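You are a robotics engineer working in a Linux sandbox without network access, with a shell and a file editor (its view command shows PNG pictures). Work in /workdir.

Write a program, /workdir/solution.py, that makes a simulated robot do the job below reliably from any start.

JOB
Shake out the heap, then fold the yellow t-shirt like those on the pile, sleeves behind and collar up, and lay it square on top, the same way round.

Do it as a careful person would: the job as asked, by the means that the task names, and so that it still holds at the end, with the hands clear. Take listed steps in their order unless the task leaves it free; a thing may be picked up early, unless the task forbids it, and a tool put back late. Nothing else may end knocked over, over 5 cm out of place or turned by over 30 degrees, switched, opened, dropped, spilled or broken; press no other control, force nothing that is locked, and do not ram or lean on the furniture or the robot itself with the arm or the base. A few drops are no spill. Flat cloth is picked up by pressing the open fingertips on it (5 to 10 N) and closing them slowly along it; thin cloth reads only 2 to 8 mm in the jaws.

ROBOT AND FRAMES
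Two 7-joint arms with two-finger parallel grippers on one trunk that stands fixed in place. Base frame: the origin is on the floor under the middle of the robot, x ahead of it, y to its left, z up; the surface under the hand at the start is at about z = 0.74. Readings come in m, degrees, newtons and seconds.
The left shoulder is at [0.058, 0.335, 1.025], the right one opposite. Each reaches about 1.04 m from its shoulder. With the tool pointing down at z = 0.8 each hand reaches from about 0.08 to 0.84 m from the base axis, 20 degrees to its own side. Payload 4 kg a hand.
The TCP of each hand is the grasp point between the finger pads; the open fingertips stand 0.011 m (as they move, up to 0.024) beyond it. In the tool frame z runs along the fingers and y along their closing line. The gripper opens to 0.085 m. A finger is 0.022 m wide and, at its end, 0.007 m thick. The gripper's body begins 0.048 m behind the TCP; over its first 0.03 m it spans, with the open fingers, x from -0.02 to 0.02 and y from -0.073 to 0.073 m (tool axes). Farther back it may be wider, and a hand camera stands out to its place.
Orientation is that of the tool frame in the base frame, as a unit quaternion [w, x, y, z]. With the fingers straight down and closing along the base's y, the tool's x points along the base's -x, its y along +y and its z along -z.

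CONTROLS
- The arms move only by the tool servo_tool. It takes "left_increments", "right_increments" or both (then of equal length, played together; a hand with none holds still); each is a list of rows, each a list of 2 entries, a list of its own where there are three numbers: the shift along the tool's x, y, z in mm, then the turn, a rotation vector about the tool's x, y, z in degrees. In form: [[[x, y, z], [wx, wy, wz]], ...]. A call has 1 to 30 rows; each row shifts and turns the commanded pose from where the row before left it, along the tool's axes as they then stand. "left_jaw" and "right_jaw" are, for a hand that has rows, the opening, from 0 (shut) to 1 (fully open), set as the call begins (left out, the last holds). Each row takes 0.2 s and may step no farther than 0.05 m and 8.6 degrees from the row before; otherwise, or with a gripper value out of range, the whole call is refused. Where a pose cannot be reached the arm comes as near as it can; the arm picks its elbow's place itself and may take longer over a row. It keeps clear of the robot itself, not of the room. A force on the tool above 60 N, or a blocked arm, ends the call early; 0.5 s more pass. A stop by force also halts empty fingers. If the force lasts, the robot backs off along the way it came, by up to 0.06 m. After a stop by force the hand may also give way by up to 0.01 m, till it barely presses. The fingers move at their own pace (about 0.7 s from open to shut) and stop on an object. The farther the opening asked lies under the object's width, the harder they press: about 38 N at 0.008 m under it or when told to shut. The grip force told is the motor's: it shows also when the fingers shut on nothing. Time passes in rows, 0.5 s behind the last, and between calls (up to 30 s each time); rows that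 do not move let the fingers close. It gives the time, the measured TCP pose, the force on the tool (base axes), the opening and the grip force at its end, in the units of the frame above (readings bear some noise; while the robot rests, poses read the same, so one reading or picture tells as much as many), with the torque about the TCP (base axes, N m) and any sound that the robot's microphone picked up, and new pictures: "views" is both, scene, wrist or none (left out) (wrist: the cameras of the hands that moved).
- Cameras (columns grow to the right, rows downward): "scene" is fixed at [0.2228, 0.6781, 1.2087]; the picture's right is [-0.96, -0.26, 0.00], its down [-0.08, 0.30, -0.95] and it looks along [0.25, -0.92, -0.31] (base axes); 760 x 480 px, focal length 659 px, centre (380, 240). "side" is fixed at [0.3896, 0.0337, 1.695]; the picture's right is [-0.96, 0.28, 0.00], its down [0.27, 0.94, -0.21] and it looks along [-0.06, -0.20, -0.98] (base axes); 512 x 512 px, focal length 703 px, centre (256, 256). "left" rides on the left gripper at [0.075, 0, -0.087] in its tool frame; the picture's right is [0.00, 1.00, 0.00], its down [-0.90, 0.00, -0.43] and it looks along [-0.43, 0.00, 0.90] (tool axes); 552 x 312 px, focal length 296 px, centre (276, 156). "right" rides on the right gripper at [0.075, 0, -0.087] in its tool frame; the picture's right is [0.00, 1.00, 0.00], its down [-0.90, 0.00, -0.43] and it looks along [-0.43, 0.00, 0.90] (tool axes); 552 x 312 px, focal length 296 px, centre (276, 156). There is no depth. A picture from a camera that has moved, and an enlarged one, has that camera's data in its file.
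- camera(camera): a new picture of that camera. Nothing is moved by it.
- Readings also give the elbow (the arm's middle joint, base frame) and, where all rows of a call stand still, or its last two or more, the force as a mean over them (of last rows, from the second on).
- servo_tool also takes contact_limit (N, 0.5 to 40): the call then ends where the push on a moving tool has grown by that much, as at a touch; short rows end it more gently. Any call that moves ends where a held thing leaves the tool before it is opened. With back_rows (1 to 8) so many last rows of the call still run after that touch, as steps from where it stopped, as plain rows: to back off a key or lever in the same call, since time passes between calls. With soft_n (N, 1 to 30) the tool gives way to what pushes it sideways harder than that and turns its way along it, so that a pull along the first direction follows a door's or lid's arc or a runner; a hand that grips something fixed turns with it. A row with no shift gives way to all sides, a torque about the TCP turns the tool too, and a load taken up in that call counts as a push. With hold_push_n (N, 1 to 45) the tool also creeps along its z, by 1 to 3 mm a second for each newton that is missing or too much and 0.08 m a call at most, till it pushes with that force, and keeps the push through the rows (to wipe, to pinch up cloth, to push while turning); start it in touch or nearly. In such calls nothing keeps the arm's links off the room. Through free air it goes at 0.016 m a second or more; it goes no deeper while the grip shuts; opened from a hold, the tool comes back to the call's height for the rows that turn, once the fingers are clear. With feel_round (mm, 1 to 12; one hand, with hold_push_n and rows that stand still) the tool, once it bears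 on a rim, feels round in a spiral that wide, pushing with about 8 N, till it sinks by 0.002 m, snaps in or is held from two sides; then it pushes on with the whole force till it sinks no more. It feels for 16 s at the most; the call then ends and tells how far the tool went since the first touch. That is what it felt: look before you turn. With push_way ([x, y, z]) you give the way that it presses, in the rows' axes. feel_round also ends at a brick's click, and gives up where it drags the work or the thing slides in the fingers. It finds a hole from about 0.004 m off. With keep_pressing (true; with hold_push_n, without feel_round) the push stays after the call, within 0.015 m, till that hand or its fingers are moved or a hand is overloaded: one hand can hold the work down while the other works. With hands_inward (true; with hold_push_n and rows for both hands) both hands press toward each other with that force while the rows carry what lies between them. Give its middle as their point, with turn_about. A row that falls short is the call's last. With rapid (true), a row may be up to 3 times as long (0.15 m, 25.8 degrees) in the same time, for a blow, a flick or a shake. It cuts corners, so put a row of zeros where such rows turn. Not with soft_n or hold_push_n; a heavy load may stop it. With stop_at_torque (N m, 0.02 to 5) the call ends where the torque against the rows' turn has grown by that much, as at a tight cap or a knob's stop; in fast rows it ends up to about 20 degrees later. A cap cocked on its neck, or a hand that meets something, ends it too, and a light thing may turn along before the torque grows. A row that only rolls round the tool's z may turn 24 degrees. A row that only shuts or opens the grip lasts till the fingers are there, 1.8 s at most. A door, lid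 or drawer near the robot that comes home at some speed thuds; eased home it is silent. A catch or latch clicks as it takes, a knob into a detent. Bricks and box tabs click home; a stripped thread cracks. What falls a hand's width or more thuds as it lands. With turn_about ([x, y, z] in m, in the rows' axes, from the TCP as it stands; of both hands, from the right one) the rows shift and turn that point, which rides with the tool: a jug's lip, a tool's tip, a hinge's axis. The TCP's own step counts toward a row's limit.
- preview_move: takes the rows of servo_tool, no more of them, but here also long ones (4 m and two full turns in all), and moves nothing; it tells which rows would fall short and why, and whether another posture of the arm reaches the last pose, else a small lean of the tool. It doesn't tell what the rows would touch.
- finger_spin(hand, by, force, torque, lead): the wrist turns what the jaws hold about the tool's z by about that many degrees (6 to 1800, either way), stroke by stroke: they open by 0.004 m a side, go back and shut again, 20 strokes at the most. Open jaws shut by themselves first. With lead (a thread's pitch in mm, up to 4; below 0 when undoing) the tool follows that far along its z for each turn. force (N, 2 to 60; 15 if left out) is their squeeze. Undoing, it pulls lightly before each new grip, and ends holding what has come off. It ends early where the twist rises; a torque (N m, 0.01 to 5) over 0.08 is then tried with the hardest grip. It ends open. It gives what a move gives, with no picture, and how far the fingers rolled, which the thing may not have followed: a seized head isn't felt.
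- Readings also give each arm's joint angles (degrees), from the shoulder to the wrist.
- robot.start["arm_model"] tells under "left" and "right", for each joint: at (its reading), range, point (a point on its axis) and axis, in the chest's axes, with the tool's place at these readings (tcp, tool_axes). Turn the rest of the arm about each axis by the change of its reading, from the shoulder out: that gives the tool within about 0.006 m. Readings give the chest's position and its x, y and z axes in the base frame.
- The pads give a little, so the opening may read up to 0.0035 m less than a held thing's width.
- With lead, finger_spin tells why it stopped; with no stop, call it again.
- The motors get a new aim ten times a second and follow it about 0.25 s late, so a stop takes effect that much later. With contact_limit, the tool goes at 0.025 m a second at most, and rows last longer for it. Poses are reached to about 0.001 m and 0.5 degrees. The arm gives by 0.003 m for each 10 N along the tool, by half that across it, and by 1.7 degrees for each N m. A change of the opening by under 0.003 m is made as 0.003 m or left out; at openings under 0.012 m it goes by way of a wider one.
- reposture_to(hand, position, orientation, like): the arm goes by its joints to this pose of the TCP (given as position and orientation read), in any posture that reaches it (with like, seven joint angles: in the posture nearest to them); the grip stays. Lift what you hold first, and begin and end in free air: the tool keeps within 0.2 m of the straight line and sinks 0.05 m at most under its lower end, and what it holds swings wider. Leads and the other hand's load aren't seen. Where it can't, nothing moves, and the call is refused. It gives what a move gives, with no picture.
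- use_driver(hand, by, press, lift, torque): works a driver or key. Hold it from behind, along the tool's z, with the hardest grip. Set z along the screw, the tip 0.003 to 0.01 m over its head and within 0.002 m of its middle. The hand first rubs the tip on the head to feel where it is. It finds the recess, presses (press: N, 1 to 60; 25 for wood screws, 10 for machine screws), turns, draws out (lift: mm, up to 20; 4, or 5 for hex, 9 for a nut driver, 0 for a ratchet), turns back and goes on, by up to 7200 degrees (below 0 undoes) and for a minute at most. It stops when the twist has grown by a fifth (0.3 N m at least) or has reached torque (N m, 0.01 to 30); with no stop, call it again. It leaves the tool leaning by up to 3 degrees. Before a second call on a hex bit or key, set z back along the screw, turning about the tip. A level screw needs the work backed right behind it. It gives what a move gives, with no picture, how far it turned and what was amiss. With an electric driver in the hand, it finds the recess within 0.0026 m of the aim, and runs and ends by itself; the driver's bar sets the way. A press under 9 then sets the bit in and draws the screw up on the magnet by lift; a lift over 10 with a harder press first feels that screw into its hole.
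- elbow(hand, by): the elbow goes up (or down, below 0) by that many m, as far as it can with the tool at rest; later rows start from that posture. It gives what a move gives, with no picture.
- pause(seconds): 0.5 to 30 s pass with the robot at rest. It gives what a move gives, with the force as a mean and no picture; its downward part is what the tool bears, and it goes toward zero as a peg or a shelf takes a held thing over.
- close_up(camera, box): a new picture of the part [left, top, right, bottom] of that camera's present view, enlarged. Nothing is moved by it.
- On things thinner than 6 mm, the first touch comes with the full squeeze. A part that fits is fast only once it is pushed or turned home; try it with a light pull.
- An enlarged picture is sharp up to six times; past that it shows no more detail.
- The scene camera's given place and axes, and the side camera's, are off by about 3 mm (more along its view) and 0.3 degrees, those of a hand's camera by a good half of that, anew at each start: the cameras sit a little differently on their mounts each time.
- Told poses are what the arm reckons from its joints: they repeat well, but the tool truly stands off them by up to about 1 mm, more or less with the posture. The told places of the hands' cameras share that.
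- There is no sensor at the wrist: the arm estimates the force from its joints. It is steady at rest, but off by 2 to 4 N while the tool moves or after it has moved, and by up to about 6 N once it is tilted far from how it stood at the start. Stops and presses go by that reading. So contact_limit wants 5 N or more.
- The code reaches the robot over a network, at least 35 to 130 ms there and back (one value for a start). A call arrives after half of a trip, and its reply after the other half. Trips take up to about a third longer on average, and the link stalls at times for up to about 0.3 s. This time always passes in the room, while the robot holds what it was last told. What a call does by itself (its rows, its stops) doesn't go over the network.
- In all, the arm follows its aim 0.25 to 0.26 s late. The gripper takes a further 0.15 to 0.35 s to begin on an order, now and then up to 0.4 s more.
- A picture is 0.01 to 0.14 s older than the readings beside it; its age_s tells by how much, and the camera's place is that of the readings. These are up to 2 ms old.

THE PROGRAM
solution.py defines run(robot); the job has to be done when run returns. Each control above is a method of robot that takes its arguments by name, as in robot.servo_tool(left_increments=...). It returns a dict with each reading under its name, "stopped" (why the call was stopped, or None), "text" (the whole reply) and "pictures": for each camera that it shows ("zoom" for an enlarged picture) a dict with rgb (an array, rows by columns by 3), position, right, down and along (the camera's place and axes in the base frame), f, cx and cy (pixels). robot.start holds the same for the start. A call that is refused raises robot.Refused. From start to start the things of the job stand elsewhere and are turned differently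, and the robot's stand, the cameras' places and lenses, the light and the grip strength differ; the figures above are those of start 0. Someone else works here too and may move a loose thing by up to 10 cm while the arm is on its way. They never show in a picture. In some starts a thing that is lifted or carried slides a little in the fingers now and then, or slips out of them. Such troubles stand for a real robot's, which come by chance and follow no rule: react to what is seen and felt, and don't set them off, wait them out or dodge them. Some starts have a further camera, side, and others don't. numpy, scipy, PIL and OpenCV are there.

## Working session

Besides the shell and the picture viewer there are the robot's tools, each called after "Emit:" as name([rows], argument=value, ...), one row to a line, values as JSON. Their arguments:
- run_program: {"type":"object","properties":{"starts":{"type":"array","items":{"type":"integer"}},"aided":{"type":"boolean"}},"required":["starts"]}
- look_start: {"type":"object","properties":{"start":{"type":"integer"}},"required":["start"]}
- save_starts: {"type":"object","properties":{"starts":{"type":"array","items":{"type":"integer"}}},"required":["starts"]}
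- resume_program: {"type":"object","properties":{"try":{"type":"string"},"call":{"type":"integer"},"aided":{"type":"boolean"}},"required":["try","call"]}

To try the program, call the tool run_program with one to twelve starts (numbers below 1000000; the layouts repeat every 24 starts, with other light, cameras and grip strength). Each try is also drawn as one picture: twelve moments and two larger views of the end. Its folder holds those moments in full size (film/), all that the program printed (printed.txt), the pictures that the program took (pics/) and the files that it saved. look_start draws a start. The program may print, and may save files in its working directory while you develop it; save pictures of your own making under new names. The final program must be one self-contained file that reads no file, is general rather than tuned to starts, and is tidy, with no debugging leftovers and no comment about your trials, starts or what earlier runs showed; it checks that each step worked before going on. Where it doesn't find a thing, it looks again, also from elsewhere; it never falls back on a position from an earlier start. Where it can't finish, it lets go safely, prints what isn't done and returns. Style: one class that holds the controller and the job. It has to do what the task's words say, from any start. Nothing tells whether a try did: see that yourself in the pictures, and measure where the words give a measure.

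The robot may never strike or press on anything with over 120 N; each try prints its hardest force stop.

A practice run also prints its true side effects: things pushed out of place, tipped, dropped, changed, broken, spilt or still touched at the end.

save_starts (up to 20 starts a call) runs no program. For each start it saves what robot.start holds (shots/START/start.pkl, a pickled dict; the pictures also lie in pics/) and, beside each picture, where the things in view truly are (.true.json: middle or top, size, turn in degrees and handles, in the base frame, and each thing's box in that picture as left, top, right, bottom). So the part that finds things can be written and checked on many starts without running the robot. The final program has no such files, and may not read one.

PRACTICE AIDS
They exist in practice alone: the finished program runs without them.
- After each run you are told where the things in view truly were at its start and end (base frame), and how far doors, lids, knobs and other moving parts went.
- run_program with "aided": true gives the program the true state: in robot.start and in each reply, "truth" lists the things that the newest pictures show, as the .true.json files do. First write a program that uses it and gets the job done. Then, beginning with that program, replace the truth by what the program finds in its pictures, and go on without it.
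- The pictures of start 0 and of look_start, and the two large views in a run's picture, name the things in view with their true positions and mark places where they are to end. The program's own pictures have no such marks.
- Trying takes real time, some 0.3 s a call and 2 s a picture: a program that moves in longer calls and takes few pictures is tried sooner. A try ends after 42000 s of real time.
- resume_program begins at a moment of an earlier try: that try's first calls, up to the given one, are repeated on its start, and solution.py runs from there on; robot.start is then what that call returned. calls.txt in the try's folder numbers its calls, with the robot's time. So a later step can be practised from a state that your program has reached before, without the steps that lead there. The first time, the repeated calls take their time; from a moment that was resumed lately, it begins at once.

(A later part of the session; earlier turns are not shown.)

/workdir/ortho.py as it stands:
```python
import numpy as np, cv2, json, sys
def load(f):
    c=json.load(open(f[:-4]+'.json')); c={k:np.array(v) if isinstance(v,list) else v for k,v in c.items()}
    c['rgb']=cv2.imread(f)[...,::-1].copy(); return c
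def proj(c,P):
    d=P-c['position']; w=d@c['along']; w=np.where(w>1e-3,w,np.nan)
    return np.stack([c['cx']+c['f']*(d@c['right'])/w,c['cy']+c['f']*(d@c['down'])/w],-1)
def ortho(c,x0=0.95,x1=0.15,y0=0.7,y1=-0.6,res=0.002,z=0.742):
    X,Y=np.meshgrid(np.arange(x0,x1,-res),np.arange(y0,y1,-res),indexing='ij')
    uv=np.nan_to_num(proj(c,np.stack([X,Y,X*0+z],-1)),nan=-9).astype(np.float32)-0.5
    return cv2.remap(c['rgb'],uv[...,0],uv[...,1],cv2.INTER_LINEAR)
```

```bash
cd /workdir; echo 207; tail -32 runs/022_start207/log.txt | cut -c1-230; echo 211; grep -B8 -A3 "cut short" runs/022_start211/log.txt | cut -c1-330; echo 219; grep -B5 -A2 "Shaking out anew" runs/022_start219/log.txt | cut -c1-300; echo 8; grep -B3 "PRINT" runs/020_start8/log.txt | cut -c1-300; grep -h "NOTE 0\." runs/022_*/log.txt | cut -c1-220 | awk '$3<50'
```

```text
207
[ 4450 214.3] #87 servo_tool rows=2 {} | l 0.6854 -0.0990 1.0206 E 0.34 0.11 1.25 F 1.5 1.7 -0.7 w 40.0 | r 0.7189 -0.2349 1.0246 E 0.40 -0.29 1.27 F -0.2 0.3 0.6 w 40.0 
[ 4454 215.9] #88 servo_tool rows=5 {} | l 0.6835 -0.0980 1.1083 E 0.32 0.13 1.29 F 1.5 1.1 -1.0 w 40.0 | r 0.7162 -0.2343 1.1128 E 0.36 -0.30 1.31 F 1.4 0.2 0.3 w 40.0 
[ 4468 220.0] #89 reposture_to rows=0 {'hand': 'right'} 
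[ 4485 226.4] #90 reposture_to rows=0 {'hand': 'left'} 
[ 4485 226.4] NOTE clear_pile
[ 4491 228.2] #91 servo_tool rows=4 {'rapid': True} | l 0.3265 0.1860 1.3413 E -0.05 0.31 1.43 F 1.5 0.1 -0.1 w 85.2 | r 0.3601 -0.3305 1.0844 E 0.05 -0.33 1.44 F 0.7 1.0 1.2 w 85.2 
[ 4494 228.9] #92 servo_tool rows=1 {'views': 'wrist'} | l 0.3267 0.1862 1.3412 E -0.05 0.31 1.43 F 1.4 0.0 -0.1 w 85.2 
[ 4496 228.9] TRUTH 7 {'centre': [0.714, -0.159, 0.781], 'top_z': 0.84, 'own_corners': [[0.699, -0.103, 0.744], [0.702, -0.209, 0.749], [0.733, -0.231, 0.75], [0.702, -0.116, 0.741]], 'lies_open': 0.2, 'neck': [0.766, -0.124, 0.74
[ 4505 231.9] #94 servo_tool rows=4 {'rapid': True} | l 0.3590 0.3294 1.0850 E 0.05 0.33 1.45 F 1.0 0.4 0.3 w 85.2 | r 0.5383 -0.1971 1.1726 E 0.14 -0.33 1.44 F -0.2 0.7 0.6 w 85.2 
[ 4510 233.4] #95 servo_tool rows=1 {'views': 'wrist'} | r 0.5384 -0.1957 1.1726 E 0.14 -0.33 1.44 F -0.3 0.6 1.0 w 85.2 
[ 4517 235.4] #96 servo_tool rows=1 {'rapid': True} | l 0.3587 0.3292 1.0850 E 0.05 0.33 1.45 F 0.8 0.5 0.3 w 85.2 | r 0.5787 -0.1818 1.1731 E 0.18 -0.33 1.43 F -0.4 2.3 1.4 w 85.2 
[ 4522 236.9] #97 servo_tool rows=1 {'views': 'wrist'} | r 0.5787 -0.1818 1.1730 E 0.18 -0.33 1.43 F -0.4 2.3 1.3 w 85.2 
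[ 4522 236.9] NOTE pile R([ 0.628 -0.182] 14.3 L0.285 W0.197) call 97
[ 4529 236.9] NOTE 0.264 0.834 -0.482 0.582 R([ 0.628 -0.182] 14.3 L0.285 W0.197) 0.785 0.224 R([0.504 0.204] -145.0 L0.385 W0.285) [-145, -150, -135, -140]
[ 4529 236.9] NOTE cleared
[ 4556 246.2] #98 servo_tool rows=3 {'rapid': True} | l 0.3283 0.2241 1.3405 E -0.07 0.28 1.42 F 0.4 0.1 -0.4 w 85.2 | r 0.3606 -0.3297 1.0848 E 0.05 -0.33 1.45 F 0.8 -0.1 0.4 w 85.2 
[ 4561 247.6] #99 servo_tool rows=1 {'views': 'wrist'} | l 0.3271 0.2234 1.3415 E -0.07 0.28 1.42 F 0.7 0.9 -0.3 w 85.2 
[ 4566 248.9] #100 servo_tool rows=2 {'rapid': True} | l 0.3265 0.3318 1.3416 E -0.08 0.28 1.42 F 2.0 -1.5 -0.4 w 85.2 | r 0.3607 -0.3300 1.0847 E 0.05 -0.33 1.45 F 0.7 0.0 0.7 w 85.2 
[ 4569 249.7] #101 servo_tool rows=1 {'views': 'wrist'} | l 0.3267 0.3317 1.3414 E -0.08 0.28 1.42 F 2.2 -1.2 -0.4 w 85.2 
[ 4576 251.4] #102 servo_tool rows=4 {'rapid': True} | l 0.3586 0.3294 1.0841 E 0.05 0.33 1.45 F -0.5 0.2 0.3 w 85.2 | r 0.3264 -0.2319 1.3410 E -0.08 -0.28 1.42 F 0.5 1.2 1.2 w 85.2 
[ 4579 252.2] #103 servo_tool rows=1 {'views': 'wrist'} | r 0.3264 -0.2319 1.3410 E -0.08 -0.28 1.42 F 0.5 1.2 1.4 w 85.2 
[ 4579 252.2] PRINT Attempt 2 did not come off: the shirt is not to be seen on the table
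[ 4586 254.4] #104 reposture_to rows=0 {'hand': 'left'} 
[ 4591 255.8] #105 reposture_to rows=0 {'hand': 'right'} 
[ 4591 255.8] Traceback (most recent call last):
  File "solution.py", line 1302, in dev_run
    d.work()
    ~~~~~~^^
  File "solution.py", line 1170, in work
    raise GiveUp("the shirt does not lie neatly folded on the pile")
<run_path>.GiveUp: the shirt does not lie neatly folded on the pile

211
[ 2747 133.4] PINCH {'r': ([0.439, 0.251], 0, 0), 'l': ([0.688, 0.392], 0, 0)}
[ 2757 138.2] #52 servo_tool rows=7 {'rapid': True} | l 0.6763 0.3837 0.8799 E 0.39 0.28 1.28 F -0.9 -0.1 0.2 w 26.4 | r 0.4381 0.2509 0.8626 E 0.27 -0.02 1.21 F -0.3 -1.3 0.3 w 25.5 ODD {'left hand out of reach, approached as far as the arm can': 'row 7 (row 7: the arm would meet the other arm; short by 0.0'}
[ 2759 139.1] #53 elbow rows=0 {'hand': 'left', 'by': 0.1} | l 0.6763 0.3837 0.8799 E 0.39 0.28 1.28 F -1.0 -0.1 0.2 w 26.4 | r 0.4384 0.2508 0.8626 E 0.27 -0.01 1.21 F -0.6 -1.6 -0.2 w 25.5 ODD {'left hand out of reach, approached as far as the arm can': 'row 1'}
[ 2790 141.4] #54 servo_tool rows=5 {} | l 0.6880 0.3917 0.7685 E 0.43 0.26 1.21 F -0.4 0.0 0.8 w 26.4 | r 0.4393 0.2506 0.7674 E 0.28 -0.00 1.17 F -1.6 -0.6 0.1 w 25.5 
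[ 2822 142.5] #55 servo_tool rows=3 {'hold_push_n': 7.0} | l 0.6886 0.3916 0.7662 E 0.43 0.26 1.20 F -2.5 -0.4 6.3 w 26.4 | r 0.4397 0.2513 0.7664 E 0.28 -0.00 1.17 F -2.1 -1.8 7.9 w 26.0 
[ 2869 144.1] #56 servo_tool rows=2 {'hold_push_n': 7.0} | l 0.6891 0.3906 0.7666 E 0.43 0.26 1.21 F -0.8 -0.7 7.5 w 3.5 | r 0.4409 0.2512 0.7671 E 0.28 -0.01 1.17 F 0.1 -2.9 6.5 w 2.4 
[ 2869 144.1] NOTE held [0.0024, 0.0035]  (0, 0)
[ 2906 145.2] #57 servo_tool rows=8 {} | l 0.6909 0.3860 0.7849 E 0.43 0.26 1.21 F -1.6 0.1 0.0 w 3.5 | r 0.4405 0.2459 0.7852 E 0.28 -0.01 1.18 F -1.3 -0.4 -0.1 w 2.4 ODD {'right hand out of reach, approached as far as the arm can': 'row 2 (row 2: the arm would meet the other arm; short by 0.0'}
[ 2906 145.2] PRINT Looking at the side anew: a move was cut short
[ 2941 146.6] #58 servo_tool rows=2 {} | l 0.6910 0.3860 0.7849 E 0.43 0.26 1.21 F -1.5 0.1 0.0 w 18.5 | r 0.4405 0.2459 0.7851 E 0.28 -0.01 1.18 F -1.3 -0.4 -0.2 w 18.5 
[ 2985 148.5] #59 servo_tool rows=5 {} | l 0.6920 0.3858 0.8401 E 0.41 0.28 1.25 F -1.1 -1.0 0.5 w 18.5 | r 0.4405 0.2460 0.8348 E 0.28 -0.01 1.20 F -2.0 -0.4 -0.6 w 18.5 ODD {'right hand out of reach, approached as far as the arm can': 'row 4 (row 4: the arm would meet the other arm; short by 0.0'}
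[ 2996 151.8] #60 servo_tool rows=7 {'rapid': True} | l 0.4258 0.1644 1.3416 E 0.05 0.31 1.44 F -1.2 -0.1 1.6 w 85.1 | r 0.3610 -0.3378 1.0835 E 0.05 -0.34 1.44 F -1.4 2.6 -0.5 w 84.7 
219
[ 5663 285.9] #118 servo_tool rows=16 {'contact_limit': 5.0} | l 0.5898 0.3522 1.1893 E 0.27 0.37 1.39 F -0.7 -2.4 -1.7 w 0.9 | r 0.5892 -0.1039 1.1885 E 0.30 -0.28 1.36 F -0.1 3.3 0.3 w 2.0 ODD {'stopped': 'stopped in row 16 (right hand): the force on the tool change'}
[ 5663 285.9] NOTE span 0.443
[ 5698 287.5] #119 servo_tool rows=1 {} | l 0.5893 0.3447 1.1937 E 0.27 0.37 1.39 F -0.7 -1.5 -0.4 w 0.9 | r 0.5884 -0.1002 1.1937 E 0.30 -0.27 1.36 F 0.0 1.3 0.1 w 2.0 
[ 5751 290.7] #120 servo_tool rows=4 {'rapid': True} | l 0.5885 0.3445 1.1938 E 0.27 0.36 1.39 F -0.1 -0.7 -0.8 w 0.9 | r 0.5882 -0.1008 1.1948 E 0.30 -0.27 1.36 F -0.4 2.1 -1.3 w 2.0 
[ 5805 294.0] #121 servo_tool rows=12 {'rapid': True} | l 0.4656 0.3447 0.8341 E 0.27 0.37 1.39 F -0.9 -2.9 -0.1 w 0.3 | r 0.4660 -0.0990 0.8359 E 0.32 -0.29 1.35 F -0.8 2.4 0.6 w 2.0 
[ 5805 294.0] PRINT Shaking out anew: the cloth is not in the fingers
[ 5862 297.9] #122 servo_tool rows=8 {'rapid': True} | l 0.3604 0.6240 1.0838 E 0.05 0.59 1.35 F 0.5 -1.0 -0.4 w 85.3 
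[ 5972 304.3] #123 servo_tool rows=29 {} | r 0.4513 0.1226 0.7947 E 0.35 -0.13 1.26 F -0.9 1.0 -1.2 w 2.0 
8
[  840  56.0] #16 servo_tool rows=28 {'contact_limit': 5.0} | l 0.5954 0.3313 1.1881 E 0.32 0.44 1.34 F 1.3 -0.6 0.0 w 3.5 | r 0.5919 -0.1101 1.1885 E 0.28 -0.23 1.37 F 0.2 -1.2 -1.5 w 0.9 ODD {'stopped': 'stopped in row 27 (right hand): the force on the tool change'}
[  840  56.0] NOTE span 0.427
[  859  56.8] #17 servo_tool rows=1 {} | l 0.5919 0.3248 1.1942 E 0.31 0.43 1.35 F 1.1 -1.8 -0.7 w 3.5 | r 0.5907 -0.1030 1.1926 E 0.28 -0.23 1.37 F 0.8 -1.9 -1.6 w 0.0 
[  859  56.8] PRINT Shaking out anew: the cloth is not in the fingers
--
[ 3562 188.6] #73 servo_tool rows=2 {'hold_push_n': 7.0} | l 0.6484 0.3611 0.7664 E 0.41 0.23 1.24 F -0.2 -1.7 7.7 w 5.2 | r 0.3934 0.2253 0.7669 E 0.35 -0.07 1.18 F 0.6 -2.0 6.9 w 7.2 
[ 3562 188.6] NOTE held [0.0072, 0.0052]  (0, 0)
[ 3625 190.8] #74 servo_tool rows=8 {} | l 0.6887 0.2986 0.7721 E 0.42 0.21 1.21 F 0.0 0.5 2.3 w 4.9 | r 0.4585 0.1146 0.7703 E 0.40 -0.16 1.21 F 0.8 -0.5 -0.4 w 0.0 
[ 3625 190.8] PRINT Looking at the side anew: the cloth is not in the fingers
[   88  23.8] NOTE 0.258 0.832 -0.482 0.588 R([ 0.539 -0.252] -0.2 L0.186 W0.172) 0.787 0.109 R([0.513 0.149] -135.0 L0.385 W0.285) [-135, -140, -145, -150, -155, 135, 165]
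[ 5529 268.0] NOTE 0.258 0.832 -0.482 0.588 R([ 0.539 -0.251] -1.3 L0.185 W0.172) 0.787 0.112 R([0.513 0.152] -135.0 L0.385 W0.285) [-135, -140, -145, -150, -155, 135, 165, 140]
[   83  24.2] NOTE 0.41 0.964 -0.238 0.834 R([0.663 0.025] -24.6 L0.186 W0.174) 0.784 0.418 R([0.65  0.358] 165.0 L0.385 W0.285) [165, 160, 155]
[ 5611 289.9] NOTE 0.41 0.964 -0.238 0.834 R([0.663 0.025] -24.7 L0.186 W0.174) 0.784 0.418 R([0.65  0.358] 165.0 L0.385 W0.285) [165, 160, 155]
[   86  22.9] NOTE 0.264 0.834 -0.482 0.582 R([ 0.588 -0.196] 13.9 L0.186 W0.173) 0.785 0.186 R([0.504 0.186] -145.0 L0.385 W0.285) [-145, -150, -155, -135, -140]
[ 4529 236.9] NOTE 0.264 0.834 -0.482 0.582 R([ 0.628 -0.182] 14.3 L0.285 W0.197) 0.785 0.224 R([0.504 0.204] -145.0 L0.385 W0.285) [-145, -150, -135, -140]
[   94  24.9] NOTE 0.36 0.936 -0.588 0.484 R([ 0.558 -0.316] -9.5 L0.186 W0.175) 0.787 0.06 R([0.6  0.16] -145.0 L0.385 W0.285) [-145, -150, -140, -135, 145, 135, 150, 155]
[   73  22.2] NOTE 0.362 0.934 -0.482 0.584 R([ 0.639 -0.22 ] -13.6 L0.187 W0.174) 0.785 0.162 R([0.602 0.182] -145.0 L0.385 W0.285) [-145, -150, -135, -140]
[   92  24.3] NOTE 0.26 0.836 -0.48 0.582 R([ 0.472 -0.187] 0.6 L0.187 W0.172) 0.784 0.175 R([0.515 0.215] -135.0 L0.385 W0.285) [-135, -140, -145, -150]
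[ 4586 223.5] NOTE 0.26 0.836 -0.48 0.582 R([ 0.473 -0.187] 0.6 L0.187 W0.172) 0.784 0.175 R([0.515 0.215] -135.0 L0.385 W0.285) [-135, -140, -145, -150]
[   91  23.6] NOTE 0.312 0.884 -0.536 0.532 R([ 0.662 -0.296] -3.3 L0.186 W0.173) 0.788 0.071 R([0.567 0.111] -135.0 L0.385 W0.285) [-135, -145, -150, -155, -160, -140, 150, 145, 135, 160, 165, 155]
[   90  23.2] NOTE 0.216 0.786 -0.538 0.534 R([ 0.443 -0.274] -25.4 L0.185 W0.173) 0.785 0.119 R([0.456 0.139] -145.0 L0.385 W0.285) [-145, -150, -155, -135, -140, -175, 180, 175, 170, 135]
[   77  23.5] NOTE 0.312 0.89 -0.526 0.532 R([ 0.633 -0.27 ] -22.2 L0.185 W0.174) 0.786 0.121 R([0.567 0.141] -135.0 L0.385 W0.285) [-135, -140, -145, -150, -155]
[ 5373 259.3] NOTE 0.312 0.89 -0.526 0.532 R([ 0.633 -0.27 ] -24.0 L0.189 W0.175) 0.786 0.123 R([0.567 0.143] -135.0 L0.385 W0.285) [-135, -140, -145, -150, -155]
[   91  23.6] NOTE 0.362 0.936 -0.482 0.588 R([ 0.57  -0.263] -5.2 L0.186 W0.173) 0.786 0.107 R([0.602 0.187] -145.0 L0.385 W0.285) [-145, -150, -135, -140]
[   90  23.4] NOTE 0.214 0.786 -0.534 0.532 R([ 0.46  -0.294] -7.2 L0.186 W0.174) 0.784 0.079 R([0.469 0.099] -135.0 L0.385 W0.285) [-135, -145, -150, -155, -160, 135, 165, 170, -140, 175, -170, 180, -175]
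[ 1906 103.9] NOTE 0.214 0.786 -0.534 0.532 R([ 0.461 -0.294] -7.3 L0.187 W0.174) 0.784 0.08 R([0.469 0.1  ] -135.0 L0.385 W0.285) [-135, -145, -150, -155, -160, 135, 165, 170, -140, 175, -170, 180, -175]
[   88  23.3] NOTE 0.364 0.938 -0.486 0.582 R([ 0.598 -0.202] -15.5 L0.188 W0.175) 0.786 0.182 R([0.604 0.202] -145.0 L0.385 W0.285) [-145, -150, -140, -135]
```

```bash
cd /workdir; cat mock.py; cat mk_mock.py mk_run.sh; ls runs/022_start207 runs/022_start207/pics | head -70; cat runs/022_start207/calls.txt | head -8
```

```text
"""kinematic smoke test: static picture of the table, no physics"""
import sys, os, pickle, numpy as np, cv2
from scipy.spatial.transform import Rotation as Rot
from ortho import load, proj
import kin
class Mock:
    class Refused(Exception): pass
    def __init__(s, pics):
        s.start=pickle.load(open('/workdir/shots/0/start.pkl','rb')); s.pics=pics; s.clock=0
        s.pose={h:(np.array(s.start[h+'_position']),Rot.from_quat(np.roll(s.start[h+'_orientation'],-1))) for h in('left','right')}
        s.q={h:np.array(s.start[h+'_joint angles']) for h in s.pose}; s.w=dict(left=.085,right=.085); s.check=True
    def render(s,h):
        p,R=s.pose[h]; c=dict(position=p+R.apply([.075,0,-.087]),right=R.apply([0,1,0]),down=R.apply([-.902,0,-.431]),along=R.apply([-.431,0,.902]),f=296.,cx=276.,cy=156.)
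        u,v=np.meshgrid(np.arange(552)+.5,np.arange(312)+.5); d=c['along']+((u-276)/296)[...,None]*c['right']+((v-156)/296)[...,None]*c['down']
        P=c['position']+d*((0.76-c['position'][2])/np.minimum(d[...,2],-1e-3))[...,None]
        out=np.full((312,552,3),120,np.uint8)
        for q in s.pics:
            uv=np.nan_to_num(proj(q,P),nan=-9).astype(np.float32); o=cv2.remap(q['rgb'],uv[...,0],uv[...,1],1,borderMode=cv2.BORDER_REPLICATE); ok=(uv[...,0]>0)&(uv[...,0]<552)&(uv[...,1]>0)&(uv[...,1]<230); out[ok]=o[ok]
        c['rgb']=out; return c
    def reply(s,hs=()):
        r=dict(stopped=None,text='',clock=s.clock,pictures={h:s.render(h) for h in hs})
        r['truth']=[dict(name='yellow t-shirt',own_corners=[[.40,.0,.75],[.40,.27,.75],[.68,.33,.75],[.68,-.06,.75]],neck=[.72,.135,.75],lies_open=0.9)]
        for h,(p,R) in s.pose.items(): r.update({h+'_position':p.tolist(),h+'_orientation':np.roll(R.as_quat(),1).tolist(),h+'_width':s.w[h],h+'_contact_force':[0,0,0],h+'_elbow':[.058,.335*(1 if h=='left' else -1),1.4]})
        return r
    def servo_tool(s,**k):
        hs=[h for h in s.pose if h+'_increments' in k]; m=3 if k.get('rapid') else 1
        assert len({len(k[h+'_increments']) for h in hs})==1
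        for h in hs:
            assert 1<=len(k[h+'_increments'])<=30
            p,R=s.pose[h]
            for d,w in k[h+'_increments']:
                assert np.linalg.norm(d)<=50*m and np.linalg.norm(w)<=8.6*m,(d,w)
                p=p+R.apply(np.array(d)/1000); R=R*Rot.from_rotvec(w,degrees=True)
                if s.check:
                    s.q[h],e,a=kin.ik(h,p,R,s.q[h])
                    if e>.003 or a>1: print('IK',h,p.round(3),round(e,3),round(a,1),s.q[h].round())
            s.pose[h]=(p,R)
            if h+'_jaw' in k: assert 0<=k[h+'_jaw']<=1; s.w[h]=max(.085*k[h+'_jaw'],.003)
        s.clock+=.2*len(k[hs[0]+'_increments'])+.6
        return s.reply(hs if k.get('views') else ())
    def reposture_to(s,hand,position,orientation,like):
        s.pose[hand]=(np.array(position),Rot.from_quat(np.roll(orientation,-1))); s.q[hand]=kin.ik(hand,*s.pose[hand],like)[0]; return s.reply()
    def camera(s,camera): return dict(pictures={camera:s.render(camera if camera in s.pose else 'left')})
    def close_up(s,camera,box): return dict(pictures={'zoom':s.render(camera)})
    def pause(s,seconds): return s.reply()
if __name__=='__main__':
    m=Mock([load(f) for f in sys.argv[2:]]); m.start['left_position']=pickle.load(open(f'/workdir/shots/{sys.argv[1]}/start.pkl','rb'))['left_position']; m.pose['left']=(np.array(m.start['left_position']),m.pose['left'][1])
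    import solution
    os.makedirs('/tmp/mock',exist_ok=True); os.chdir('/tmp/mock'); solution.run(m); print('clock',m.clock)
import sys,os,pickle,numpy as np,cv2,json,glob
sys.path.insert(0,'/workdir'); os.chdir('/workdir')
from mock import *
import solution as S, off
def poly(R,P):
    m=np.zeros(S.MAP.shape[:2],np.uint8); cv2.fillPoly(m,[np.array([S.cell_of(R.point(*p))[::-1] for p in P]).round().astype(np.int32)],1)
    return dict(shirt=m>0,blue=m>9,image=np.dstack([m*200]*3))
def tee(R,sides=()):
    h=R.length/2
    full=[(-h,.143),(h-.155,.145),(h-.16,.185),(h-.095,.21),(h-.05,.145),(h,.05),(h-.01,0)]; st=[(-h,.087),(h-.02,.087),(h,.05),(h-.01,0)]
    return poly(R,(st if 1 in sides else full)+[(a,-b) for a,b in (st if -1 in sides else full)[::-1]])
GEO={5:(.36,-.782,.286),14:(.41,-.238,.824),4:(.362,-.48,.58),16:(.36,-.584,.482),21:(.214,-.532,.534),6:(.21,-.534,.538),13:(.212,-.586,.484),12:(.262,-.482,.58),8:(.312,-.456,.532),0:(.21,-.53,.53),1:(.21,-.53,.53),11:(.26,-.53,.53),15:(.21,-.48,.48),20:(.26,-.484,.584),23:(.262,-.584,.486),17:(.26,-.48,.48),10:(.26,-.5,.5),9:(.31,-.6,.45),19:(.36,-.48,.48),22:(.36,-.53,.53)}
GEO.update({7:(.36,-.478,.582),10:(.264,-.482,.582),11:(.214,-.536,.534),15:(.26,-.482,.576),17:(.214,-.486,.58),19:(.36,-.484,.582),22:(.314,-.538,.534)})
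for s in map(int,sys.argv[1:]):
    os.chdir('/workdir'); m=Mock([]); m.render=lambda h:{}; T=off.true_pile(s); near,right,left=GEO.get(s,(.31,-.53,.53))
    heap=[t for f in glob.glob(f'shots/{s}/pics/*.true.json') for t in json.load(open(f))['things'] if t['name']=='yellow t-shirt'][0]
    os.makedirs(f'/tmp/mock/{s}',exist_ok=True); os.chdir(f'/tmp/mock/{s}')
    d=S.Dev(m); d.V={}; n=[0]; low=[9,None]; wall=[-9]
    send=d.send
    def spy(poses,*a,**k):
        for h,seq in poses.items():
            for p,R in seq:
                b=p+R.apply(S.HAND_BALLS[1:,:3]); r=S.HAND_BALLS[1:,3]; g=np.maximum(b[:,2]-r-0.789,T.outside(b[:,:2])-r).min(); g=min(g,(b[:,2]-r-.74).min()+.01)
                if g<low[0]: low[:]=g,(n[0],h)
                wall[:]=max(tuple(wall),((b[:,0]+r).max()-near-.572,n[0]))
        return send(poses,*a,**k)
    d.send=spy; d.snap=lambda n:None
    def survey():
        d.withdraw(); d.near,d.far,d.right_end,d.left_end,d.pile,d.pile_top=near,near+.572,right,left,T._replace(length=.186,width=.174),.789
        hand='left' if T.middle[1]>.1 else 'right'; d.picture_over(T.middle+[0,.16 if T.middle[1]<S.SHOULDER[hand][1] else -.16],hand); d.picture_over(T.middle); d.choose_places()
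    d.survey=survey; d.measure_pile=lambda p:None; d.lies_square=lambda:bool(d.picture_over(T.middle)) or d.V.update(carried=1) or True
    second=lambda:S.Rectangle(np.array([d.near+.17,d.work_y]),S.direction(177),.385,.285)
    def look():
        y=d.work_y; hand='left' if y>0 else 'right'; y=np.clip(y,S.SHOULDER[hand][1]-.22,S.SHOULDER[hand][1]+.22)
        d.picture_from(hand,(np.array([max(d.near+0.075,0.32),y,1.32]),180.0*S.SIDE[hand],(30,0))); n[0]+=1; p=d.flat_place
        who=sys._getframe(1); name=who.f_code.co_name
        if name=='clear_pile': raise S.Setback('none')
        if name=='dump': v=tee(second()); n[0]-=1
        elif name=='shake_out': v=tee(second()) if n[0]<3 or p is None else tee(p)
        elif name=='fold_side': v=tee(p,((1,) if who.f_locals['side']==1 else (1,-1))[:2 if who.f_locals['folds']>=2-len(d.lastpinch) else -1])
        else: v=tee(S.Rectangle(p.point(-.095+d.drawn,0),-p.up,.2,.17),(1,-1)); v['blue']=v['shirt']
        d.view=v; return v
    oc=np.array(heap['own_corners'])[:,:2]
    d.find_corners=lambda m:[(c+.01*S.unit(c-heap['centre'][:2]),S.unit(c-heap['centre'][:2]),.01) for c in oc[2:]]
    d.follow=lambda fr,*a:fr; pi=d.pinch; d.pinch=lambda plan,*a:setattr(d,'lastpinch',plan.points) or pi(plan,*a)
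    carry=d.carry
    d.by=None; d.flat_place=None; combs=[0]
    def smooth(v,p):
        return True
    d.is_smooth=smooth; spread=d.spread
    def sp(view,corners,closing,goals,start,hang):
        r=spread(view,corners,closing,goals,start,hang)
        if r and hang>.31: e=np.mean(goals,axis=0); u=S.unit(start-e); d.flat_place=S.Rectangle(e+u*.1925,u,.385,.285)
        return r
    d.spread=sp; bd=d.best_draw
    def bd2(s): d.drawn=bd(s); return d.drawn
    d.best_draw=bd2; d.V.update(eval(os.environ.get('V','{}'))); S.__dict__.update({k:v for k,v in d.V.items() if k.isupper()})
    d.look=look; d.find_collar=lambda v,s:s.points(np.array([[.194,.045],[.187,-.045]])); d.find_hem=lambda v,l=None: None if n[0]==1 else second() if n[0]==2 or d.flat_place is None else d.flat_place
    try: S.ATTEMPTS=d.V.get('ATTEMPTS',1); d.work(); res='ok'
    except Exception as e: import traceback; res=traceback.format_exc()[-160:]
    L=open('log.txt').read().splitlines()
    P=[eval(l.split('PINCH')[1]) for l in L if 'PINCH' in l]
    print(s,res,round(m.clock),d.flat_place and round(S.heading(d.flat_place.up)),len(d.flat_places),'gap',round(low[0],3),low[1],'wall',round(wall[0],3),wall[1],' '.join('/'.join(f"{v[1]}:{v[2]}" for v in p.values()) for p in P),*[l[13:] for l in L if 'PRINT' in l],'BY',d.by,'draw',getattr(d,'drawn',None),*[l[13:60] for l in L if 'NOTE test' in l],sum('NOPLAN' in l for l in L),flush=True)
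timeout 570 python3 mk_mock.py "$@" 2>&1 | cut -c1-220 | awk '/^IK/{n++; if(n<2)print; next}{print $0, (n?"(IK x" n ")":""); n=0}'
runs/022_start207:
c1_slip.jpg
calls.txt
film
film.png
log.txt
pics
printed.txt
s01.npz
s01.png
s02.npz
s02.png
s03.npz
s03.png
s04.npz
s04.png
s05.npz
s05.png
s06.npz
s06.png
s07.npz
s07.png
solution.py

runs/022_start207/pics:
000_left.json
000_left.png
000_right.json
000_right.png
000_scene.json
000_scene.png
000_side.json
000_side.png
005_left.json
005_left.png
005_right.json
005_right.png
007_right.json
007_right.png
010_right.json
010_right.png
013_left.json
013_left.png
014_zoom.json
014_zoom.png
033_left.json
033_left.png
034_zoom.json
034_zoom.png
054_left.json
054_left.png
055_zoom.json
055_zoom.png
067_left.json
067_left.png
068_zoom.json
068_zoom.png
081_left.json
081_left.png
082_zoom.json
082_zoom.png
096_right.json
096_right.png
098_left.json
098_left.png
099_zoom.json
099_zoom.png
111_scene.json
111_scene.png
118_left.json
1 8.2 s reposture_to
2 16.2 s reposture_to
3 17.0 s servo_tool
4 18.8 s servo_tool
5 19.5 s servo_tool
6 21.4 s servo_tool
7 22.9 s servo_tool
8 33.4 s servo_tool
```

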